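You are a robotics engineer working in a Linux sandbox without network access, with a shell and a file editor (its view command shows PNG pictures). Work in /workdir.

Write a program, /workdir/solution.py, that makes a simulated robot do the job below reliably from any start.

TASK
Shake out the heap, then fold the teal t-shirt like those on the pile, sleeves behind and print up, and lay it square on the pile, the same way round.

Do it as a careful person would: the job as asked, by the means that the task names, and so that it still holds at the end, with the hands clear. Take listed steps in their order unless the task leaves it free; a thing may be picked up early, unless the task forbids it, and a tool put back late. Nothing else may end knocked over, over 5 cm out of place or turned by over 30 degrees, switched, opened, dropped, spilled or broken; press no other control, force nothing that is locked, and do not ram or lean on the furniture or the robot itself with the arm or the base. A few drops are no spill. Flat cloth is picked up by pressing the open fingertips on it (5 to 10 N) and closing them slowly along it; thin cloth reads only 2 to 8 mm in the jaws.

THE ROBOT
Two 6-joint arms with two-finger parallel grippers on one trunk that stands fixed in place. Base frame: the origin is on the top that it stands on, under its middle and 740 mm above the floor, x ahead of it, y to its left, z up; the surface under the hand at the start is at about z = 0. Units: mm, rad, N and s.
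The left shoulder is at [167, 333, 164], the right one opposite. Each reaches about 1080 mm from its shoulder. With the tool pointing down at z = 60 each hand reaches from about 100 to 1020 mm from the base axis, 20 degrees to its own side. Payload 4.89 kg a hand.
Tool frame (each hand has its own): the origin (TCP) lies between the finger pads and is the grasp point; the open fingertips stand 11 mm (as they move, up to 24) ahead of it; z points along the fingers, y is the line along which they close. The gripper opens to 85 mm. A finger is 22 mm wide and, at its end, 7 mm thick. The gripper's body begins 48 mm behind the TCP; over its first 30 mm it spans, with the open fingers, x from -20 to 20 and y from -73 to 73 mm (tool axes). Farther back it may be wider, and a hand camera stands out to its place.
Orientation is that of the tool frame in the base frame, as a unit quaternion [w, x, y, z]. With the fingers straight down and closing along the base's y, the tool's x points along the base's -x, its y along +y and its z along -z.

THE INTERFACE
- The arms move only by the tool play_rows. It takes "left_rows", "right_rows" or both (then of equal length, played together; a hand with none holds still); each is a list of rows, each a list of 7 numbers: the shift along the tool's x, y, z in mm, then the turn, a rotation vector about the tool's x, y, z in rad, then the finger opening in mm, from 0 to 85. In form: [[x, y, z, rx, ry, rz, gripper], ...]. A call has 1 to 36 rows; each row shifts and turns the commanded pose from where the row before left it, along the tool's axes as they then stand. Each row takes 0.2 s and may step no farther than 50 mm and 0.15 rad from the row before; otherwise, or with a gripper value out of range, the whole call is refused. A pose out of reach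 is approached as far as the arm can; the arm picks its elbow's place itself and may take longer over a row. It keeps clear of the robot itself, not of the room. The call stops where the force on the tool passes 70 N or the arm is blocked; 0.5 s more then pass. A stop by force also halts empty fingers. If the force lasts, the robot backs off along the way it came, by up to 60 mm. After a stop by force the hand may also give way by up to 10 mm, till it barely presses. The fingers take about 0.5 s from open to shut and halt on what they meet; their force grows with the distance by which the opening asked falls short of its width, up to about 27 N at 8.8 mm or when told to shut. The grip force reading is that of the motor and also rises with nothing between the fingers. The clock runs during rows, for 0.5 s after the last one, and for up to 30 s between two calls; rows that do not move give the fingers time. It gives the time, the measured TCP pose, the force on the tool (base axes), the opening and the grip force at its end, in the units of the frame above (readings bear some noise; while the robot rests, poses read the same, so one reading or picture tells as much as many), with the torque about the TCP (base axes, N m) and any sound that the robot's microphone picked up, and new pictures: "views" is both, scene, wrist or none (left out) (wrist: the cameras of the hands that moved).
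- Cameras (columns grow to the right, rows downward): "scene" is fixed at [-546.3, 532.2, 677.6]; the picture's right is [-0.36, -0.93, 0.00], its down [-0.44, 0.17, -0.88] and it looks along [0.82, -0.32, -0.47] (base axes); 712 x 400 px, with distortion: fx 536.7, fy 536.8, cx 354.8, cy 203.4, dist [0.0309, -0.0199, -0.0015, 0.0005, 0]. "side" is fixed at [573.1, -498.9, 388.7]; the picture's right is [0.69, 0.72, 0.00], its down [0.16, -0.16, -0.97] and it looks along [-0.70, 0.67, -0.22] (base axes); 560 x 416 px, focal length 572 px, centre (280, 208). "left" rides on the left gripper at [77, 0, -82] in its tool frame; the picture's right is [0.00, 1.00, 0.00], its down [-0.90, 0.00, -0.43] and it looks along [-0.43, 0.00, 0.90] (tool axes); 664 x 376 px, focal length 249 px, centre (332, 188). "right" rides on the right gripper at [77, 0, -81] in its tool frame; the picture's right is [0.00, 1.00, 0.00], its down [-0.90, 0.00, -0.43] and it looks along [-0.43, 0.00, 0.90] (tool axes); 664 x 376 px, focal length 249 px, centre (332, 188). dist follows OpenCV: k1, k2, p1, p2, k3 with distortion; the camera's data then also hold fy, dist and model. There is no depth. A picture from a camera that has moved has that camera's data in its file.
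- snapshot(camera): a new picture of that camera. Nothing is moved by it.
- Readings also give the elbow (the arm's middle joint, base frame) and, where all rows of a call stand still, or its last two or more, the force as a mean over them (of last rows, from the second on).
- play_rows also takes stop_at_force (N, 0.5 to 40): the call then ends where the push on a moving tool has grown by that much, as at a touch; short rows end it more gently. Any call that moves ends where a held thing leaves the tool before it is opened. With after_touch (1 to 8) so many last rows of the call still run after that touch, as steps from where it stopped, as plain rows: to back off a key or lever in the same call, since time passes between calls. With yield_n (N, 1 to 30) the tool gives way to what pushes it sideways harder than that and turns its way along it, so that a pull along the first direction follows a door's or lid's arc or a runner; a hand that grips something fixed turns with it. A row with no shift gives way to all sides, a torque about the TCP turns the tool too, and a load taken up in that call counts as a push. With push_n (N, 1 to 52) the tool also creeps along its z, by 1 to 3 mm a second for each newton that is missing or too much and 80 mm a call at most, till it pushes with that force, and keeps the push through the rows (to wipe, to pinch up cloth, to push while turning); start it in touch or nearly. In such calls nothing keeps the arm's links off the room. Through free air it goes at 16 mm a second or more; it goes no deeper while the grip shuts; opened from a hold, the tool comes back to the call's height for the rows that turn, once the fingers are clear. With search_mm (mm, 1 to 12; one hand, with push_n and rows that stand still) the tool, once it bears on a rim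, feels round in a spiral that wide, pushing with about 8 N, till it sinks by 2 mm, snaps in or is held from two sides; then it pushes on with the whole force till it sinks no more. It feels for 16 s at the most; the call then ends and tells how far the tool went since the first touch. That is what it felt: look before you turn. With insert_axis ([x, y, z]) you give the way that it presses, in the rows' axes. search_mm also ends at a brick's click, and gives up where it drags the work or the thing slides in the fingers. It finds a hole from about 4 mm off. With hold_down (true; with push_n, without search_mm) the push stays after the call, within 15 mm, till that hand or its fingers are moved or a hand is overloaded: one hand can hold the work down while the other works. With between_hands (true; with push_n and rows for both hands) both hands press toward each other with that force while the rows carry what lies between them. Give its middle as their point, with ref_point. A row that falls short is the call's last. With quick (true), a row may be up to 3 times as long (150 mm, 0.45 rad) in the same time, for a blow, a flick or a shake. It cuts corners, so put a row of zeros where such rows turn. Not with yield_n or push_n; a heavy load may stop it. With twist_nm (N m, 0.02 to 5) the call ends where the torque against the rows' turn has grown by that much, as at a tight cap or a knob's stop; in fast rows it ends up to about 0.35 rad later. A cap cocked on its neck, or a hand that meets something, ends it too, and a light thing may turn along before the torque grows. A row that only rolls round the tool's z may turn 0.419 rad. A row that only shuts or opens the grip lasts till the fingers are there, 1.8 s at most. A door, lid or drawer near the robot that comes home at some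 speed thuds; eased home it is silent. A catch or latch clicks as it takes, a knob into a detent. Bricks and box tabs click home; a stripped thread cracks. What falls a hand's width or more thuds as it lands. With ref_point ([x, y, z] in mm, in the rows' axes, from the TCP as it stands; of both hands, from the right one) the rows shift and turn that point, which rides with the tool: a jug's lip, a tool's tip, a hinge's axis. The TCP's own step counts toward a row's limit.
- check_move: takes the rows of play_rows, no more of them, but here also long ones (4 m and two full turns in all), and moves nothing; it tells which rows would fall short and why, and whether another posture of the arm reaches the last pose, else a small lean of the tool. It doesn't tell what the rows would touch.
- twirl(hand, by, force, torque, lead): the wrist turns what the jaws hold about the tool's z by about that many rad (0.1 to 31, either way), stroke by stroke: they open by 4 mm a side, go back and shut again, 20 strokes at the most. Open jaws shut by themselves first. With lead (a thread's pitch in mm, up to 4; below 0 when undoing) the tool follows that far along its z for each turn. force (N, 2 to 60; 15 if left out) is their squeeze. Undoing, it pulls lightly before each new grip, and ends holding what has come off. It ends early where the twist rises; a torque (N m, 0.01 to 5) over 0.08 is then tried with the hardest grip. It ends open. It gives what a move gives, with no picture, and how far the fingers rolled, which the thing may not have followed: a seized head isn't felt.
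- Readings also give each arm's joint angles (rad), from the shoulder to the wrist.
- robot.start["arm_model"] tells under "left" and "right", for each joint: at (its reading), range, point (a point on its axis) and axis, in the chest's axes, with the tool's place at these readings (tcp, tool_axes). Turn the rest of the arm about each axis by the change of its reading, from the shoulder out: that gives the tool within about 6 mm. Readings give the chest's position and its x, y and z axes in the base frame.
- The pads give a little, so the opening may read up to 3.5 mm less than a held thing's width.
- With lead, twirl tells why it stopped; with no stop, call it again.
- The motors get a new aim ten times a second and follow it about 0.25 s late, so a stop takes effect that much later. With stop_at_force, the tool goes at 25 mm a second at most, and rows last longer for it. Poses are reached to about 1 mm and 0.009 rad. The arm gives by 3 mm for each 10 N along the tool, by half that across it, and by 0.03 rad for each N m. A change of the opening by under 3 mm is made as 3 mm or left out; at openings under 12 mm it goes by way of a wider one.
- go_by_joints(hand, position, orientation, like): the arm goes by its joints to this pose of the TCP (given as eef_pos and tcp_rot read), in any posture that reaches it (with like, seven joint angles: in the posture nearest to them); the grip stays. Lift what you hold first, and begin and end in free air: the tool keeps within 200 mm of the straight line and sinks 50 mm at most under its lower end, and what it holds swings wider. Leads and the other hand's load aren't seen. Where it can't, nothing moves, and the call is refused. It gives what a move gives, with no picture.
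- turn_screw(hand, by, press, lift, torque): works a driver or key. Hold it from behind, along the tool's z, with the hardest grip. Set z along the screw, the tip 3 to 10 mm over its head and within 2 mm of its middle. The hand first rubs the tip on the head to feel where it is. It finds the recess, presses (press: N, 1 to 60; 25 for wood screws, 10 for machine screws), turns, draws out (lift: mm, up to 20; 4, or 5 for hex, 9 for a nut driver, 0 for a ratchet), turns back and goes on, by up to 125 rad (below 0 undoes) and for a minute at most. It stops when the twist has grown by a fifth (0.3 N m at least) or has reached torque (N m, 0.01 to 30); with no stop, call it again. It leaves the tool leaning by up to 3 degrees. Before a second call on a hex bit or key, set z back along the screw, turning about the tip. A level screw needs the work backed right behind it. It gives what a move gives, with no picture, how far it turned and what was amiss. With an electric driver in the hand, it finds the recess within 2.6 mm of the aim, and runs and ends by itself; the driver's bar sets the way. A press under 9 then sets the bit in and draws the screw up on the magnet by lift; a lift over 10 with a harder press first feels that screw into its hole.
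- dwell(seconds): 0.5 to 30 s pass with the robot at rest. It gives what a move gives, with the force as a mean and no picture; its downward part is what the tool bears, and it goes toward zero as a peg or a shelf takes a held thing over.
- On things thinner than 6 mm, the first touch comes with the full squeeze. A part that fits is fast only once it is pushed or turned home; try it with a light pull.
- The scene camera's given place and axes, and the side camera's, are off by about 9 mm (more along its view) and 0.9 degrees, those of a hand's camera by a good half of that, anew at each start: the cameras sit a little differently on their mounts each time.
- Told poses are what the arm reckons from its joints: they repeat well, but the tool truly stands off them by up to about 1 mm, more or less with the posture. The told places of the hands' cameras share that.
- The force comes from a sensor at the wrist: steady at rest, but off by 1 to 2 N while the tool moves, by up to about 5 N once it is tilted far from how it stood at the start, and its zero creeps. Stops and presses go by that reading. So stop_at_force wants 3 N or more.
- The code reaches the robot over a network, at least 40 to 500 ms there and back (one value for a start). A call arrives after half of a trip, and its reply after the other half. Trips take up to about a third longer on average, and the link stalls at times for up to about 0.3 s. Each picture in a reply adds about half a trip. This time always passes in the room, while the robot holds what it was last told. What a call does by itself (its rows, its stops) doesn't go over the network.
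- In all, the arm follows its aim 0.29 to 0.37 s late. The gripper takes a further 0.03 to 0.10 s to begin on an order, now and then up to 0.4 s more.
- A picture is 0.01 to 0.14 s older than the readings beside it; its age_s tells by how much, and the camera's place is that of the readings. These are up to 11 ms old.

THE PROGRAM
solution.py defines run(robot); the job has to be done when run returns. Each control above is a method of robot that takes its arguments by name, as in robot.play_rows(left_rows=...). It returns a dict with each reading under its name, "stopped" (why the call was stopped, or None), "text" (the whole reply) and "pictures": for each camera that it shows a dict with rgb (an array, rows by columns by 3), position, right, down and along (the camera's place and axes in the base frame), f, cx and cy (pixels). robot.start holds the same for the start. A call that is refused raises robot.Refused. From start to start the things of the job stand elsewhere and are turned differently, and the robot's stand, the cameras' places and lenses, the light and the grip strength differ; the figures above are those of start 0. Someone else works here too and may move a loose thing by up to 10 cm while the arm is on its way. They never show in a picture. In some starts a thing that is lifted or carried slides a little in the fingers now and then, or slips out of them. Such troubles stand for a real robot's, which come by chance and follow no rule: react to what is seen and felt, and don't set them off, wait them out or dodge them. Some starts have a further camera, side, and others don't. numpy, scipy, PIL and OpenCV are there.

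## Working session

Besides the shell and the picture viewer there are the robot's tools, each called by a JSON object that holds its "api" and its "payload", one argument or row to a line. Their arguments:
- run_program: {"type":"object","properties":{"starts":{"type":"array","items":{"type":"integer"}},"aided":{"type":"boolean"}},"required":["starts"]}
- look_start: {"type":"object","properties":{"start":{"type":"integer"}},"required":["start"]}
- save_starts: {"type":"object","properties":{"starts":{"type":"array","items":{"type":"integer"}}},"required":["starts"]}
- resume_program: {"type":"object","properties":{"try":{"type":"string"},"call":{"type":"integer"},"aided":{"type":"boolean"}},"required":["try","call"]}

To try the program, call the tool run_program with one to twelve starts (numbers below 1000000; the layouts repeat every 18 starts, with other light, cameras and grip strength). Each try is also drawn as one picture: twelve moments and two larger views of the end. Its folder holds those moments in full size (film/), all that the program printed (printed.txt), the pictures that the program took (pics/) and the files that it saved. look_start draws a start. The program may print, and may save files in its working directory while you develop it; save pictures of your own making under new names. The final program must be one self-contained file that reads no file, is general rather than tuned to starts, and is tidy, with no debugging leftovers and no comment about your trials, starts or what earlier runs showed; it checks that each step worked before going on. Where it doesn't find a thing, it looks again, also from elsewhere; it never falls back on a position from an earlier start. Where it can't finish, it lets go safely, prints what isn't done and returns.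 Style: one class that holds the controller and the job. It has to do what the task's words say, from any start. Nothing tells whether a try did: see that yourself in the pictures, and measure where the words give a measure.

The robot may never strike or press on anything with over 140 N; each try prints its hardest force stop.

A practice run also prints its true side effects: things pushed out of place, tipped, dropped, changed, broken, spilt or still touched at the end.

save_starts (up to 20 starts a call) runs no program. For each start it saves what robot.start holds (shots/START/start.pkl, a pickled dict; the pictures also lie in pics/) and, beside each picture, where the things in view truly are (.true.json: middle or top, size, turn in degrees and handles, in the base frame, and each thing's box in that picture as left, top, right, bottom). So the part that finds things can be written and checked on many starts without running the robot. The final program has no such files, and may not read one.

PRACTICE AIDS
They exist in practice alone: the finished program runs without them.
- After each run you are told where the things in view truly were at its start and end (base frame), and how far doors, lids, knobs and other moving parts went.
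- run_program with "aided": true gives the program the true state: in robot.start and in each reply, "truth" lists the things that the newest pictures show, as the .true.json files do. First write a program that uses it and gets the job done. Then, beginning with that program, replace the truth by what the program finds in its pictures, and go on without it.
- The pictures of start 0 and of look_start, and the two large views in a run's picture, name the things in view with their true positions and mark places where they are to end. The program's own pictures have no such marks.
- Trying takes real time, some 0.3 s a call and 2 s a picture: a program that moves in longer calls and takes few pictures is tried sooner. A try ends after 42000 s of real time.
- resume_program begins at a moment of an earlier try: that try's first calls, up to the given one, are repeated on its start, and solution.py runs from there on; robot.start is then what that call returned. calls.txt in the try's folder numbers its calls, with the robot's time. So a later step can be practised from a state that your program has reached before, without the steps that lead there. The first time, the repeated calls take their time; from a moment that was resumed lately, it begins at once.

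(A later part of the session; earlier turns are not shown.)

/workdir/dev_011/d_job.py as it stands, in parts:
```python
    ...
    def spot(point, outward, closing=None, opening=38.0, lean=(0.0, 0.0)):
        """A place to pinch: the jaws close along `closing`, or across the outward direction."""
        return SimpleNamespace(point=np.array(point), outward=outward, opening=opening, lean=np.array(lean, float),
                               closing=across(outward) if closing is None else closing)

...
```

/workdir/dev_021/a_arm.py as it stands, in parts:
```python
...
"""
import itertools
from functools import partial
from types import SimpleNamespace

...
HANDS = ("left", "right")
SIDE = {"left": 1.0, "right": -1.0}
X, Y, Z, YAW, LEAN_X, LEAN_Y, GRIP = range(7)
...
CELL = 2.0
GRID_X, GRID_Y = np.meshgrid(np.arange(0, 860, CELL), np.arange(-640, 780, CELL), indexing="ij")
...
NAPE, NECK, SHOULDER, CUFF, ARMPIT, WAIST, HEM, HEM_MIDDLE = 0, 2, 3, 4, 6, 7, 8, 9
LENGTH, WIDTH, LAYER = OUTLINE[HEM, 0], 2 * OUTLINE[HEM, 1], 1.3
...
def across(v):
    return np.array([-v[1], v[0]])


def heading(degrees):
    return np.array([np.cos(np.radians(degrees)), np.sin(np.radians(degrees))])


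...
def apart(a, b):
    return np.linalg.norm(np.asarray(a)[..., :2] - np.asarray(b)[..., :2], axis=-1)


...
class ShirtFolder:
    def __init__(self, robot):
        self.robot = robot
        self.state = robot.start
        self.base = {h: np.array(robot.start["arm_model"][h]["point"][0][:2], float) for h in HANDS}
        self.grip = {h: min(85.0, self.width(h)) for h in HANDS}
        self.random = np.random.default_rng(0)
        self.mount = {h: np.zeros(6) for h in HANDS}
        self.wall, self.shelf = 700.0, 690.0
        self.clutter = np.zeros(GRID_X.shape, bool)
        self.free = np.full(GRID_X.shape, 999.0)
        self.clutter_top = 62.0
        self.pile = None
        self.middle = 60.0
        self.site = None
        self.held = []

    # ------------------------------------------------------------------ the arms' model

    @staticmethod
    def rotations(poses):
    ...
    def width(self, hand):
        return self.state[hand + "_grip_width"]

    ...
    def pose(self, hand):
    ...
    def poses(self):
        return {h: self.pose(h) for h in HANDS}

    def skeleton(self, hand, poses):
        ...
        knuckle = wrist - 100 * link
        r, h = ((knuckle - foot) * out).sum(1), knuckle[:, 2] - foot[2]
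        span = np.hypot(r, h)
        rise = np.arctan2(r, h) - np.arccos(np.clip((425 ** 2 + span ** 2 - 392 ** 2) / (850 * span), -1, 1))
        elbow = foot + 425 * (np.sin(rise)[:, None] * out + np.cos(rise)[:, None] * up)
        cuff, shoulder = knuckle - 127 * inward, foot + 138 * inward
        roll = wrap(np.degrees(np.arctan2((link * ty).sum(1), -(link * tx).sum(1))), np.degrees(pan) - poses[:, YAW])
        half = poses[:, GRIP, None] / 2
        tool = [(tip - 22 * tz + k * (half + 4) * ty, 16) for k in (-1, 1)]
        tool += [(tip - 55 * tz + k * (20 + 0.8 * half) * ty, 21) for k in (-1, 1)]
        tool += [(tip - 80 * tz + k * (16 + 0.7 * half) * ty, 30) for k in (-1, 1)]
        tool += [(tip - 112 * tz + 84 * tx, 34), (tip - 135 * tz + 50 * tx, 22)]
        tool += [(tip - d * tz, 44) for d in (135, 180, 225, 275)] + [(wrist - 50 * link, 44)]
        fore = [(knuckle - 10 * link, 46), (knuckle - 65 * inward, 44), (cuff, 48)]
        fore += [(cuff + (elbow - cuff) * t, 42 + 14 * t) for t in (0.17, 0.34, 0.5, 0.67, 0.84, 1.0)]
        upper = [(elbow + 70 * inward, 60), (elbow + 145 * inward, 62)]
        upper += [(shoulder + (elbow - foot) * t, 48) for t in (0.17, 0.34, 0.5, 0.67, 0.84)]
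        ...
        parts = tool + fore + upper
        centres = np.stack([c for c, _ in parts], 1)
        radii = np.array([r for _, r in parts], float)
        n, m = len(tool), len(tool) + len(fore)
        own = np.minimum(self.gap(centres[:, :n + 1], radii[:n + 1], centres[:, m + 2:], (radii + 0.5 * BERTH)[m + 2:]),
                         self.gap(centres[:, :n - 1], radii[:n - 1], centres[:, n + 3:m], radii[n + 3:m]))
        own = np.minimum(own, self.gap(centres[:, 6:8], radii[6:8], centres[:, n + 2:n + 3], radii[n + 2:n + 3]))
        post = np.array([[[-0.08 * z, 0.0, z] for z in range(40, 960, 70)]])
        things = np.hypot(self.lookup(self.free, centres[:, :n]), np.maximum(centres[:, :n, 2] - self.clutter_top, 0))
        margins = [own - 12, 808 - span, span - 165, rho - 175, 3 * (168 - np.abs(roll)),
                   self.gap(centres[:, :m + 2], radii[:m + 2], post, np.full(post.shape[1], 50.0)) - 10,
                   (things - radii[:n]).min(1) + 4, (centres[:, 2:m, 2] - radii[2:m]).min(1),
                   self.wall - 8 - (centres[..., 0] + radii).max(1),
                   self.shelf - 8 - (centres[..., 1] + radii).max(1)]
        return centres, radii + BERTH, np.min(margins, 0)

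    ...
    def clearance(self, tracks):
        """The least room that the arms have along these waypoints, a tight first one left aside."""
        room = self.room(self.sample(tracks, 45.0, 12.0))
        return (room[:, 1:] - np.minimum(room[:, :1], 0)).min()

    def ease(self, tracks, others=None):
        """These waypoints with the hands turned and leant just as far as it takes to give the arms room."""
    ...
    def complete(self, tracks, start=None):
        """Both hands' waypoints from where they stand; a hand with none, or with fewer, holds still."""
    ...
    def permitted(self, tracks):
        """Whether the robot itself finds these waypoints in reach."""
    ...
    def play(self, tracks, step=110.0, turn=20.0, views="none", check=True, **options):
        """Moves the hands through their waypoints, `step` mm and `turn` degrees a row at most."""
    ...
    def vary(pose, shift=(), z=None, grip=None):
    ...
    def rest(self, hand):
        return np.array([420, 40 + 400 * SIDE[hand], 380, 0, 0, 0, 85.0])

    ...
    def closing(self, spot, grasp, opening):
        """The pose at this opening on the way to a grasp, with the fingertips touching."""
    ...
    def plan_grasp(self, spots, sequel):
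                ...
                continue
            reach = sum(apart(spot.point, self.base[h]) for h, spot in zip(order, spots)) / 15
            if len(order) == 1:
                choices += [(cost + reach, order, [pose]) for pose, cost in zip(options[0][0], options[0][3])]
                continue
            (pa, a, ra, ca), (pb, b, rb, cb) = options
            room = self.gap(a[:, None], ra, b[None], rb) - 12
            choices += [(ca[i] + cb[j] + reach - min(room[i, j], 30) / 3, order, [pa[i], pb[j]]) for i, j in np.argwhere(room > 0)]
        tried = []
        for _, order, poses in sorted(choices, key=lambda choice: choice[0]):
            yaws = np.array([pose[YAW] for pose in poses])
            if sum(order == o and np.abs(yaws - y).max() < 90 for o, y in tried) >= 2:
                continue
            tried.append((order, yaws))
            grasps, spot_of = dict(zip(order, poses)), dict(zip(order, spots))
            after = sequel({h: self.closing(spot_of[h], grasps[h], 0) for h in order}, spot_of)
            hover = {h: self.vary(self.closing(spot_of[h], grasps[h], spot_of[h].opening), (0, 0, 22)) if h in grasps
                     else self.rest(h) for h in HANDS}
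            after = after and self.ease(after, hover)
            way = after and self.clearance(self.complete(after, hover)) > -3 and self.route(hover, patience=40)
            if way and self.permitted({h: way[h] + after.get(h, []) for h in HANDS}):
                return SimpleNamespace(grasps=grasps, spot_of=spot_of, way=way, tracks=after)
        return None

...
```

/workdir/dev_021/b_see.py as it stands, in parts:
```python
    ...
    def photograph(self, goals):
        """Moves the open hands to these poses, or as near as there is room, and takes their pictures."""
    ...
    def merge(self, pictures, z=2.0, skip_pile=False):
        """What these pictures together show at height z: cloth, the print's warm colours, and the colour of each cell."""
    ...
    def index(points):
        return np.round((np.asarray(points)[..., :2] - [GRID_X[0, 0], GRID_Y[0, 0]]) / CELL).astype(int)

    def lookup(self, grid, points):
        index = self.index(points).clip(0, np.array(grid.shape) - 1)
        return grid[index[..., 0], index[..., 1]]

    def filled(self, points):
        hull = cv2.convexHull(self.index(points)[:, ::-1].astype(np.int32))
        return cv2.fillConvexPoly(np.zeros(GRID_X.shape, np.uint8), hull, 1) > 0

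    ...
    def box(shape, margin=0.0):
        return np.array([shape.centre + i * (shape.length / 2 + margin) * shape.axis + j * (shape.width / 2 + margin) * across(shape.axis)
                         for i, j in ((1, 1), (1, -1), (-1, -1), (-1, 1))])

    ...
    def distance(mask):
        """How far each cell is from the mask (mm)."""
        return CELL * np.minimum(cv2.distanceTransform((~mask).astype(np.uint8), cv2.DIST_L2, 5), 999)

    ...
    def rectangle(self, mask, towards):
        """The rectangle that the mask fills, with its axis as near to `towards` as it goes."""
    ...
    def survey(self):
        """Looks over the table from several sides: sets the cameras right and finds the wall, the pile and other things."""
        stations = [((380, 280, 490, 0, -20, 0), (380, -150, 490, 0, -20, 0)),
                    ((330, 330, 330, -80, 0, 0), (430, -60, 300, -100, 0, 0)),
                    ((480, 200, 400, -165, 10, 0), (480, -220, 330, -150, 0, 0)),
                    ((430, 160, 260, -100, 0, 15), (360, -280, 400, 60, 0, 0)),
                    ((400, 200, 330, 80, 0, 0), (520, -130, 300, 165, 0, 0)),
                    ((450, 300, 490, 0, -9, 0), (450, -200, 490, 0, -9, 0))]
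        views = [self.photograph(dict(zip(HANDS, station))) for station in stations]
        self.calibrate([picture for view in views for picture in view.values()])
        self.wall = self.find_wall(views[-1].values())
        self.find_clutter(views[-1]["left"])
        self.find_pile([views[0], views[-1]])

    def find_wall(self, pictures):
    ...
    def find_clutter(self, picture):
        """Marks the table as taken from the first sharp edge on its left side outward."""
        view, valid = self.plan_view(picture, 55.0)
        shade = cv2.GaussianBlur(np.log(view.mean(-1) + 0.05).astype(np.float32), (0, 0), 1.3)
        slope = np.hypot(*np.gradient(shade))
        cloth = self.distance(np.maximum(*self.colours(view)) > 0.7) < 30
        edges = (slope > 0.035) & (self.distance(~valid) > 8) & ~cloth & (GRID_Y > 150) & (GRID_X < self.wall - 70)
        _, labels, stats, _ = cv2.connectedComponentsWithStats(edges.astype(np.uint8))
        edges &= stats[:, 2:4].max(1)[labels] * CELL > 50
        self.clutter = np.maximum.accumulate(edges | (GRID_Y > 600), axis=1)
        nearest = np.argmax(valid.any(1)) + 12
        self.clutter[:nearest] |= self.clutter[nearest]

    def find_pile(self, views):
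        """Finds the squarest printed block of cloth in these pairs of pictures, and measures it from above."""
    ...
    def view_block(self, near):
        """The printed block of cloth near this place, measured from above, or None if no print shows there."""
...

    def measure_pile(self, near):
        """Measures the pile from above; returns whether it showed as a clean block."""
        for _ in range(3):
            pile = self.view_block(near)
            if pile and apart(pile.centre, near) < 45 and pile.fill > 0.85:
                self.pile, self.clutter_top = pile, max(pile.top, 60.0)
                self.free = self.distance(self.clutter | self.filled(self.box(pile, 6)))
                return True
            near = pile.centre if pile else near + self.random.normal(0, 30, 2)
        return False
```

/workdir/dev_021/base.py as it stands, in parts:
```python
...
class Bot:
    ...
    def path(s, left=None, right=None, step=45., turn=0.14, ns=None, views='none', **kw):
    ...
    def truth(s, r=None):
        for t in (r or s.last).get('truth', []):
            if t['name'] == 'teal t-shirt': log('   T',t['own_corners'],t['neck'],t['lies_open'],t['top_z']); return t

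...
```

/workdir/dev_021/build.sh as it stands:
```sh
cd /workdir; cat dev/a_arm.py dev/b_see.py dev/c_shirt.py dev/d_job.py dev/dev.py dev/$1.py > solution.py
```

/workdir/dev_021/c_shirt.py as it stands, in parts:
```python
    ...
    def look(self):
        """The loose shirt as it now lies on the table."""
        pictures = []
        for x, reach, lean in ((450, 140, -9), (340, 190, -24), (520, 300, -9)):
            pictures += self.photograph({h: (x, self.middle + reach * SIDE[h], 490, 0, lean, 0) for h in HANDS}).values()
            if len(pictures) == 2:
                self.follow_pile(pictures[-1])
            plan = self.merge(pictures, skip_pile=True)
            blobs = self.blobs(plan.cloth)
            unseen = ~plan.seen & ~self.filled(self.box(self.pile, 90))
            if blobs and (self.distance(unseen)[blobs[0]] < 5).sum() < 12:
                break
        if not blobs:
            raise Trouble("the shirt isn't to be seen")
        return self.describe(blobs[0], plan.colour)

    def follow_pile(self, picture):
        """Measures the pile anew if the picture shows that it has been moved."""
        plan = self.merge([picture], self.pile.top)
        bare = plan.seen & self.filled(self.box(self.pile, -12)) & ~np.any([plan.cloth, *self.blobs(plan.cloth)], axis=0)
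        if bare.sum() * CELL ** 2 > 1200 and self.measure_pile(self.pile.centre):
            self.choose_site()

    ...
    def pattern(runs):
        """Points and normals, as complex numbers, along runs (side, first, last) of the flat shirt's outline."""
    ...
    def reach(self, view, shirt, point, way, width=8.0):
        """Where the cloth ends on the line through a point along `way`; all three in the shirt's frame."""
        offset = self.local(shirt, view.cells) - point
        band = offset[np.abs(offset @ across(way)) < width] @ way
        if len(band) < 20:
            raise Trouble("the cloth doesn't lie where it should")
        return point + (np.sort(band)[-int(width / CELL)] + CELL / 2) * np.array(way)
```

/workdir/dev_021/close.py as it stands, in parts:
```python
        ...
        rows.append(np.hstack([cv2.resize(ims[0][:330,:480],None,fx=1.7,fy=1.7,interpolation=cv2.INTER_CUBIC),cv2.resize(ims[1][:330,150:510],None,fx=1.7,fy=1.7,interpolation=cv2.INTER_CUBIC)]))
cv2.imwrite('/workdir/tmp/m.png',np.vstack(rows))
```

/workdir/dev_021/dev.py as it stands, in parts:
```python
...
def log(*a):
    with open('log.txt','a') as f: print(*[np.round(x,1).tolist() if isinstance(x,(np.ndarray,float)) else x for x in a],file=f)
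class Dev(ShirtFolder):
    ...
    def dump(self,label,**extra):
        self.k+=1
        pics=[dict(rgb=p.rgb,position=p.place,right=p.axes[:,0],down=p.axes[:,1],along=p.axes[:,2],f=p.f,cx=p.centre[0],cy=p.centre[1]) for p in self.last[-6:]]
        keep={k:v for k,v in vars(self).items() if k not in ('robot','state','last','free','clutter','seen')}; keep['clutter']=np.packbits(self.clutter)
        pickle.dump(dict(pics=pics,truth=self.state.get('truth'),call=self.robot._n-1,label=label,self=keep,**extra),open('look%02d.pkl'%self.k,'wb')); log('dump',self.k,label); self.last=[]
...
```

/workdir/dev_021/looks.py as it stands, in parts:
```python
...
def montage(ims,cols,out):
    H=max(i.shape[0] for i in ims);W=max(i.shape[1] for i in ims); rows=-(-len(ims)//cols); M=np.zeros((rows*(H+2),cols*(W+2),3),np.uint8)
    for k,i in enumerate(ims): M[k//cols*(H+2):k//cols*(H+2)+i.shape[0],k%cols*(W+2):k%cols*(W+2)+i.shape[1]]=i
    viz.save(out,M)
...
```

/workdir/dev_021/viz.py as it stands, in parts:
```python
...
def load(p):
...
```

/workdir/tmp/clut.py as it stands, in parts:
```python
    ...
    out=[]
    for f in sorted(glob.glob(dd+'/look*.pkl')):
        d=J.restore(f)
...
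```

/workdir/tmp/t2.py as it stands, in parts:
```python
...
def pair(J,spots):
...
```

View /workdir/tmp/a.png

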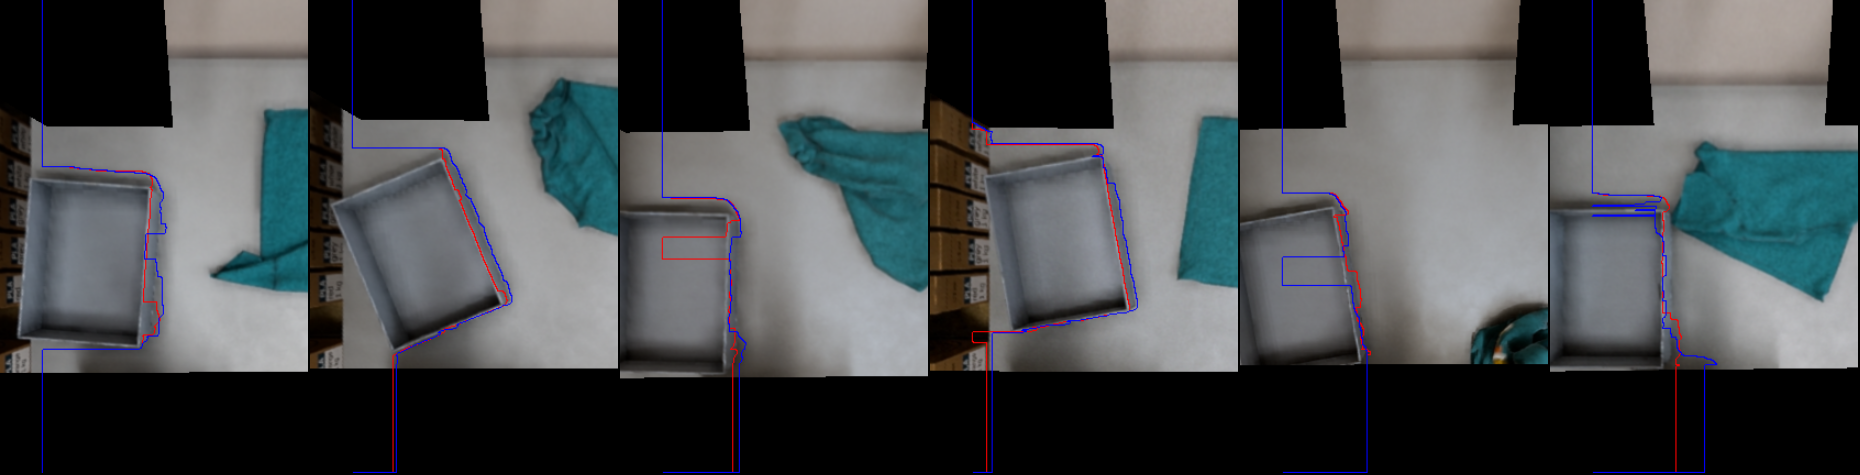

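```bash
cd /workdir; cat > tmp/ed.py <<'E'
import sys
def sub(f,a,b,n=1):
    p='/workdir/dev/'+f; s=open(p).read(); assert s.count(a)==n,(f,s.count(a),a[:60]); open(p,'w').write(s.replace(a,b))
def func(f,name,new):
    import re
    p='/workdir/dev/'+f; s=open(p).read(); m=re.search(r'    def %s\(.*?\n(?=\n    def |\n    @|\n    # ---|\Z)'%name,s,re.S); assert m,name
    open(p,'w').write(s[:m.start()]+new.strip('\n')+'\n'+s[m.end():])
E
cat > tmp/e1.py <<'E'
exec(open('/workdir/tmp/ed.py').read())
# ---- arms
sub('a_arm.py','tool = [(tip - 22 * tz + k * (half + 4) * ty, 16) for k in (-1, 1)]','tool = [(tip - 9 * tz + k * (half + 3) * ty, 13) for k in (-1, 1)]')
sub('a_arm.py','(things - radii[:n]).min(1) + 4,','(things - radii[:n]).min(1),')
sub('a_arm.py','''        self.held = []

''','''        self.held = []
        self.history = []
        self.span = 0.0

''')
sub('a_arm.py','''            hover = {h: self.vary(self.closing(spot_of[h], grasps[h], spot_of[h].opening), (0, 0, 22)) if h in grasps
                     else self.rest(h) for h in HANDS}
            after = after and self.ease(after, hover)
''','''            hover = {h: self.vary(self.closing(spot_of[h], grasps[h], spot_of[h].opening), (0, 0, rise)) if h in grasps
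                     else self.rest(h) for h in HANDS}
            after = after and self.ease(after, hover)
''')
sub('a_arm.py','''        tried = []
        for _, order''','''        tried = []
        cramped = any(self.lookup(self.free, spot.point) < 45 and spot.floor < 30 for spot in spots)
        rise = self.clutter_top + 18 if cramped else 22
        for _, order''')
func('a_arm.py','let_go','''
    def trail(self, hand, yaw):
        """Waypoints that raise what one hand holds and draw it out across the middle of the table."""
        side = SIDE[hand]
        return [[430, self.middle - 130 * side, 570, yaw, 20, -20 * side, 0], [470, self.middle - 230 * side, 540, yaw, 20, -25 * side, 0],
                [520, self.middle + 150 * side, 70, yaw, 0, 0, 0], [530, self.middle + 200 * side, 22, yaw, 0, 0, 0]]

    def set_down(self):
        """Brings cloth that hangs from the hands down onto the middle of the table."""
        now = self.poses()
        holding = [h for h in HANDS if self.grip[h] < 10 and self.width(h) > 0.8 and now[h][Z] > 140]
        choices = [{h: [self.vary(now[h], z=110)] for h in holding}] * bool(holding)
        if len(holding) == 1:
            choices.insert(0, {h: self.trail(h, now[h][YAW]) if h in holding else [self.rest(h)] * 4 for h in HANDS})
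        for tracks in map(self.ease, choices):
            if self.clearance(self.complete(tracks)) > -5 and self.permitted(tracks):
                return self.play(tracks, step=70)

    def let_go(self):
        """Lowers whatever is held, opens the hands and lifts them clear."""
        with suppress(Trouble):
            self.set_down()
        shut = {h: [self.vary(pose, (0, 0, 4 * i), grip=40) for i in (1, 2, 3)] for h, pose in self.poses().items() if pose[GRIP] < 10}
        if shut:
            with suppress(Trouble):
                self.play(shut, step=40, turn=8, check=False)
        with suppress(Trouble):
            self.play(self.ease({h: [self.vary(p, z=max(p[Z], 160))] for h, p in self.poses().items()}), step=45, turn=8, check=False)
''')
sub('a_arm.py','import itertools\n','import itertools\nfrom contextlib import suppress\n')
# ---- seeing
sub('b_see.py','''        self.find_clutter(views[-1]["left"])
        self.find_pile([views[0], views[-1]])
''','''        self.measure_clutter(self.find_clutter(views[-1]["left"]))
        self.find_pile([views[0], views[-1]])
        self.choose_site()
''')
sub('b_see.py','"""Marks the table as taken from the first sharp edge on its left side outward."""','"""The part of the table that is taken: from the first sharp edge on its left side outward."""')
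sub('b_see.py','''        self.clutter = np.maximum.accumulate(edges | (GRID_Y > 600), axis=1)
        nearest = np.argmax(valid.any(1)) + 12
        self.clutter[:nearest] |= self.clutter[nearest]
''','''        taken = np.maximum.accumulate(edges | (GRID_Y > 600), axis=1)
        nearest = np.argmax(valid.any(1)) + 12
        taken[:nearest] |= taken[nearest]
        return cv2.morphologyEx(taken.astype(np.uint8), cv2.MORPH_CLOSE, np.ones((61, 1), np.uint8)) > 0

    def measure_clutter(self, rough):
        """Measures what stands on the table's left side from right above its edge."""
        edge = GRID_Y[rough & (GRID_X > 250)].min()
        picture = self.photograph({"left": (440, min(edge + 30, 500), 490, 0, -9, 0)})["left"]
        self.clutter = self.find_clutter(picture) | (self.distance(~rough) > 25)
''')
func('b_see.py','measure_pile','''
    def measure_pile(self, near):
        """Measures the pile from above; returns whether it showed as a clean block with nothing new on top."""
        for _ in range(3):
            pile = self.view_block(near)
            if pile and apart(pile.centre, near) < 45:
                was = self.pile or pile
                if pile.fill > 0.85 and max(pile.top - was.top, pile.length - was.length, pile.width - was.width) < 10:
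                    self.pile, self.clutter_top = pile, max(pile.top, 60.0)
                    return True
            near = pile.centre if pile else near + self.random.normal(0, 30, 2)
        return False

    def follow_things(self, pictures):
        """Measures the pile and the other things anew if the pictures show that they have been moved."""
        rough, plan = self.find_clutter(pictures["left"]), self.merge([pictures["right"]], self.pile.top)
        moved = (rough & (self.free > 25) & (GRID_X > 250)).sum() * CELL ** 2 > 2000
        if moved:
            self.measure_clutter(rough)
        if self.lookup(plan.seen & (self.distance(plan.cloth) > 6), self.box(self.pile, -16)).any():
            moved |= self.measure_pile(self.pile.centre)
        if moved:
            self.choose_site()

    def choose_site(self):
        """Picks where the shirt is to be folded: lengthwise, clear of the other things and within both hands' reach."""
        taken = self.clutter | self.filled(self.box(self.pile))
        self.free = self.distance(taken) - 5
        room = self.distance(taken) - self.distance(~taken)
        x, y, angle = (a.ravel() for a in np.meshgrid(np.arange(130, 270, 8), np.arange(-60, 300, 4), np.arange(-32, 33, 2)))
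        down = heading(angle).T

        def place(u, v):
            return np.column_stack([x, y]) + u * down + v * across(down.T).T

        def lack(need, have):
            return np.maximum(need - have, 0) ** 2

        cost = 0.6 * np.abs(angle) + lack(230, x) / 300
        for hand, other in (HANDS, HANDS[::-1]):
            side = SIDE[hand]
            rim = [*self.pattern([(side, NECK, HEM)])[0], complex(LENGTH + 40, side * WIDTH / 2)]
            nearest = np.min([self.lookup(room, place(point.real, point.imag)) for point in rim], 0)
            cuff, hem = place(130, 266 * side), place(460, side * WIDTH / 2)
            cost += lack(24, nearest) / 2 + lack(60, nearest) / 150
            cost += sum(np.minimum(lack(52, self.lookup(room, spot)) / 20, 15) for spot in (cuff, hem))
            cost += lack(35, self.wall - place(LENGTH + 32, 262 * side)[:, X]) / 15
            cost += lack(apart(hem, self.base[other]), 890) / 100 + lack(270, apart(cuff, self.base[hand])) / 100
        best = cost.argmin()
        self.site = SimpleNamespace(top=place(0, 0)[best], down=down[best])
        first, last = self.index((300, self.pile.centre[Y])), self.index((600, 0))
        self.middle = self.pile.centre[Y] + CELL * np.argmax(room[first[X]:last[X], first[Y]:].min(0))
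''')
sub('a_arm.py','things = np.hypot(self.lookup(self.free, centres[:, :n]),','things = np.hypot(self.lookup(self.free, centres[:, :n]).clip(0),')
sub('c_shirt.py','''            pictures += self.photograph({h: (x, self.middle + reach * SIDE[h], 490, 0, lean, 0) for h in HANDS}).values()
            if len(pictures) == 2:
                self.follow_pile(pictures[-1])
''','''            pair = self.photograph({h: (x, self.middle + reach * SIDE[h], 490, 0, lean, 0) for h in HANDS})
            if not pictures:
                self.follow_things(pair)
            pictures += pair.values()
''')
import re
p='/workdir/dev/c_shirt.py'; s=open(p).read(); s=re.sub(r'    def follow_pile.*?\n\n','',s,1,re.S); open(p,'w').write(s)
p='/workdir/dev/d_job.py'; s=open(p).read(); s=re.sub(r'    def choose_site.*?\n\n','',s,1,re.S); open(p,'w').write(s)
E
python3 tmp/e1.py && sh dev/build.sh x1 && cat > tmp/sites.py <<'E'
import sys; A=sys.argv[1:]; sys.argv=['x']; sys.path.insert(0,'/workdir/tmp')
exec(open('/workdir/tmp/dry2.py').read().split("if __name__")[0])
sys.path.insert(0,'/workdir/dev'); import looks
L={}
for d in sorted(glob.glob('/workdir/runs/015_start*'))+sorted(glob.glob('/workdir/runs/021_start*')):
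    k=int(d.split('start')[1])%18; D=pickle.load(open(d+'/look01.pkl','rb'))['self']; L[k]={n:D[n] for n in ('pile','wall','clutter')}
pickle.dump(L,open('/workdir/tmp/layouts.pkl','wb')); print(sorted(L))
E
python3 tmp/sites.py; grep -h -i "tub" runs/021_start12/printed.txt | head -3; python3 - <<'E'
import glob,json
for s in range(18):
    T={}
    for f in glob.glob(f'/workdir/shots/{s}/pics/*.true.json'):
        d=json.load(open(f))
        for t in (d if isinstance(d,list) else d.get('things',[])):
            if 'tub' in t['name']: T=t
    print(s,{k:v for k,v in T.items() if k not in('box','name')})
E
```

```text
[0, 1, 2, 3, 4, 5, 6, 7, 8, 9, 10, 11, 12, 13, 14, 15, 16, 17]
0 {'centre': [311.0, 527.0, 30.0], 'size': [288.0, 218.0, 60.0], 'yaw': 12.0, 'tilt': 0, 'foot_top_z': [0.0, 60.0]}
1 {'centre': [329.0, 591.0, 30.0], 'size': [288.0, 218.0, 60.0], 'yaw': -1.0, 'tilt': 0, 'foot_top_z': [0.0, 60.0]}
2 {'centre': [394.0, 498.0, 30.0], 'size': [288.0, 218.0, 60.0], 'yaw': -7.0, 'tilt': 0, 'foot_top_z': [0.0, 60.0]}
3 {'centre': [334.0, 581.0, 30.0], 'size': [288.0, 218.0, 60.0], 'yaw': 0.0, 'tilt': 0, 'foot_top_z': [0.0, 60.0]}
4 {'centre': [364.0, 486.0, 30.0], 'size': [288.0, 218.0, 60.0], 'yaw': -1.0, 'tilt': 0, 'foot_top_z': [0.0, 60.0]}
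5 {'centre': [337.0, 472.0, 30.0], 'size': [288.0, 218.0, 60.0], 'yaw': 9.0, 'tilt': 0, 'foot_top_z': [0.0, 60.0]}
6 {'centre': [416.0, 493.0, 30.0], 'size': [288.0, 218.0, 60.0], 'yaw': 9.0, 'tilt': 0, 'foot_top_z': [0.0, 60.0]}
7 {'centre': [411.0, 600.0, 30.0], 'size': [288.0, 218.0, 60.0], 'yaw': -5.0, 'tilt': 0, 'foot_top_z': [0.0, 60.0]}
8 {'centre': [391.0, 487.0, 30.0], 'size': [288.0, 218.0, 60.0], 'yaw': 1.0, 'tilt': 0, 'foot_top_z': [0.0, 60.0]}
9 {'centre': [397.0, 485.0, 30.0], 'size': [288.0, 218.0, 60.0], 'yaw': -2.0, 'tilt': 0, 'foot_top_z': [0.0, 60.0]}
10 {'centre': [417.0, 449.0, 30.0], 'size': [288.0, 218.0, 60.0], 'yaw': 10.0, 'tilt': 0, 'foot_top_z': [0.0, 60.0]}
11 {'centre': [409.0, 612.0, 30.0], 'size': [288.0, 218.0, 60.0], 'yaw': 0.0, 'tilt': 0, 'foot_top_z': [0.0, 60.0]}
12 {'centre': [409.0, 533.0, 30.0], 'size': [288.0, 218.0, 60.0], 'yaw': -12.0, 'tilt': 0, 'foot_top_z': [0.0, 60.0]}
13 {'centre': [381.0, 520.0, 30.0], 'size': [288.0, 218.0, 60.0], 'yaw': -4.0, 'tilt': 0, 'foot_top_z': [0.0, 60.0]}
14 {'centre': [324.0, 590.0, 30.0], 'size': [288.0, 218.0, 60.0], 'yaw': 10.0, 'tilt': 0, 'foot_top_z': [0.0, 60.0]}
15 {'centre': [394.0, 482.0, 30.0], 'size': [288.0, 218.0, 60.0], 'yaw': 23.0, 'tilt': 0, 'foot_top_z': [0.0, 60.0]}
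16 {'centre': [362.0, 497.0, 30.0], 'size': [288.0, 218.0, 60.0], 'yaw': 14.0, 'tilt': 0, 'foot_top_z': [0.0, 60.0]}
17 {'centre': [401.0, 588.0, 30.0], 'size': [288.0, 218.0, 60.0], 'yaw': -17.0, 'tilt': 0, 'foot_top_z': [0.0, 60.0]}/workdir/tmp/e1.py:139: DeprecationWarning: 'count' is passed as positional argument
  p='/workdir/dev/c_shirt.py'; s=open(p).read(); s=re.sub(r'    def follow_pile.*?\n\n','',s,1,re.S); open(p,'w').write(s)
/workdir/tmp/e1.py:140: DeprecationWarning: 'count' is passed as positional argument
  p='/workdir/dev/d_job.py'; s=open(p).read(); s=re.sub(r'    def choose_site.*?\n\n','',s,1,re.S); open(p,'w').write(s)
```

```bash
cd /workdir; cat > dev/hems.py <<'E'
import sys,glob,re,numpy as np
for d in sorted(sum((glob.glob(f'/workdir/runs/{a}_start*') for a in sys.argv[1:]),[]),key=lambda d:int(d.split('start')[1])):
    L=open(d+'/log.txt').read().split('\n'); T=None; pile=None; on=0
    for i,l in enumerate(L):
        if l.startswith('   T'): T=np.array(eval(l.split()[1])+[eval(l.split()[2])])
        if l.startswith('pile'): m=re.findall(r'-?[\d.]+',l); pile=np.array(m[:2],float),np.radians(float(m[2]))
        if l.startswith('block'): print(d[-11:],l)
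        if l.startswith('>> put_on'): on=1; g=[]
        if on and l.startswith('#'):
            g.append('/'.join(re.findall(r' g([\d.]+)',l))); P=[np.array(eval(x)) for x in re.findall(r'[lr]:\[([^\]]*)\]',l)]
            if P[0][2]<100 and P[0][2]>70 and on==1: on=2; E=P
        if on and l.startswith(('dump','TROUBLE')) and pile:
            c,a=pile; R=np.array([[np.cos(a),-np.sin(a)],[np.sin(a),np.cos(a)]]); q=((T[:,:2]-c)@R).round().astype(int)
            print('      end hem',q[:2].tolist(),'cuffs',q[2:4].tolist(),'neck',q[4],*([[*((p[:2]-c)@R).round(),round(p[3]-np.degrees(a)),*(p[4:6]@R).round()] for p in E] if on==2 else []),*g[2:7]); on=0
E
python3 dev/hems.py 021 | sed 's/np.float64//g; s/[()]//g; s/\.0\b//g'
```

```text
021_start12 block 232.8 207 1 [[-6.5, 50.4], [21, -54.8], [91.4, 35.5], [109.4, -29.7]] [9.7, 13.3] 40
      end hem [[101, 74], [87, -50]] cuffs [[34, 28], [19, -32]] neck [115  23] [-81, 78, -91, 13, -7] [-78, -83, 101, 5, -15] 8.8/7.6 8.4/7.2 8.4/7.2 8/7.2 8.4/7.2
021_start13 block 235.1 214.4 1 [[13.3, 46.1], [6.5, -47.2], [102.5, 41.2], [105.8, -26.7]] [6.2, -9.1] 35
      end hem [[71, 61], [64, -101]] cuffs [[0, 11], [-1, -35]] neck [ 98 -23] [-79, 82, -74, -7, -27] [-81, -82, 107, -12, -37] 7.7/7.7 7.2/7.2 6.7/7.2 6.7/7.2 6.7/6.7
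021_start14 block 233.2 215.5 1 [[-13.7, 38.2], [-16.3, -49.4], [100.9, 43.7], [100.4, -30.6]] [8, -9.7] 34
      end hem [[121, 92], [117, -65]] cuffs [[13, 31], [28, -19]] neck [106  -6] [-83, 83, -100, 21, 0] [-80, -87, 95, 21, -7] 7.9/8.2 7.3/7.6 7.3/7.6 7.3/7.6 7.3/7.6
021_start15 block 232 211.5 1 [[9.9, 45.7], [10.7, -40.9], [107.5, 31.8], [100.5, -44.4]] [12.7, 7.2] 38
      end hem [[106, 62], [86, -62]] cuffs [[19, 19], [40, -34]] neck [113   0] [-77, 79, -96, 14, -6] [-79, -82, 83, 18, -8] 9.2/7.6 8/7.2 8/7.2 7.6/6.8 7.6/7.2
021_start19 block 234.3 207.3 1 [[-2.3, 44.3], [8.4, -44.7], [100.5, 32.7], [110.3, -40.1]] [10.5, 9.4] 39
      end hem [[98, 72], [91, -87]] cuffs [[39, 5], [13, -38]] neck [105  20] [-79, 80, -25, 0, -20] [-79, -78, -52, 6, -30] 8/8.4 7.2/7.6 7.2/7.6 7.2/7.6 7.2/7.6
021_start43 block 227.6 208.8 1 [[-0.8, 42.6], [7.1, -36.4], [95.6, 29.6], [117, -42.7]] [9.1, 11] 37
      end hem [[84, 75], [72, -96]] cuffs [[15, 0], [17, -40]] neck [93  1] [-79, 80, -59, 2, -16] [-73, -82, 99, -1, -25] 8.5/8.5 7.5/7.5 7.2/7.5 7.2/7.5 7.2/7.5
```

```bash
cd /workdir; cat > dev/ends.py <<'E'
"""usage: ends.py 021:12,13 ... ; plan views (z=78) of the last 'end' dump in the pile's frame + left camera's oblique view"""
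import sys,glob,pickle,numpy as np,cv2
sys.path.insert(0,'/workdir/dev'); import looks
ims=[]
for a in sys.argv[1:]:
    r,_,ss=a.partition(':')
    for dd in ([f'/workdir/runs/{r}_start{s}' for s in ss.split(',')] if ss else sorted(glob.glob(f'/workdir/runs/{r}_start*'),key=lambda d:int(d.split('start')[1]))):
        for f in sorted(glob.glob(dd+'/look*.pkl'))[::-1]:
            d=pickle.load(open(f,'rb'))
            if d['label']!='end': continue
            p=d['self']['pile']; c=d['pics'][-1]; res=0.8; g=np.arange(150,-150,-res); U,V=np.meshgrid(g,g,indexing='ij'); ac=np.array([-p.axis[1],p.axis[0]])
            P=np.dstack([p.centre+U[...,None]*p.axis+V[...,None]*ac,74+0*U]); D=P-c['position']; dep=D@c['along']
            im=cv2.remap(c['rgb'],(c['cx']+c['f']*(D@c['right'])/dep-.5).astype('f4'),(c['cy']+c['f']*(D@c['down'])/dep-.5).astype('f4'),cv2.INTER_CUBIC)
            im=(255*(im/np.percentile(im,97)*0.85).clip(0,1)**0.7).astype(np.uint8); px=lambda u,v:(int((150-v)/res),int((150-u)/res))
            cv2.rectangle(im,px(122,107.5),px(-122,-107.5),(255,255,0),1)
            for t in d.get('truth') or []:
                if t['name']=='teal t-shirt':
                    for i,q in enumerate(t['own_corners']+[t['neck']]): q=np.array(q[:2])-p.centre; cv2.circle(im,px(q@p.axis,q@ac),3,(255,0,0) if i<2 else (0,0,255),1)
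            cv2.putText(im,dd.split('/')[-1],(2,12),0,0.45,(0,0,0),1); ims.append(im); break
looks.montage(ims,4 if len(ims)>6 else 3,'/workdir/tmp/m.png')
E
python3 dev/ends.py 021:12,13,14,15,43 && echo ok
```

```text
ok
```

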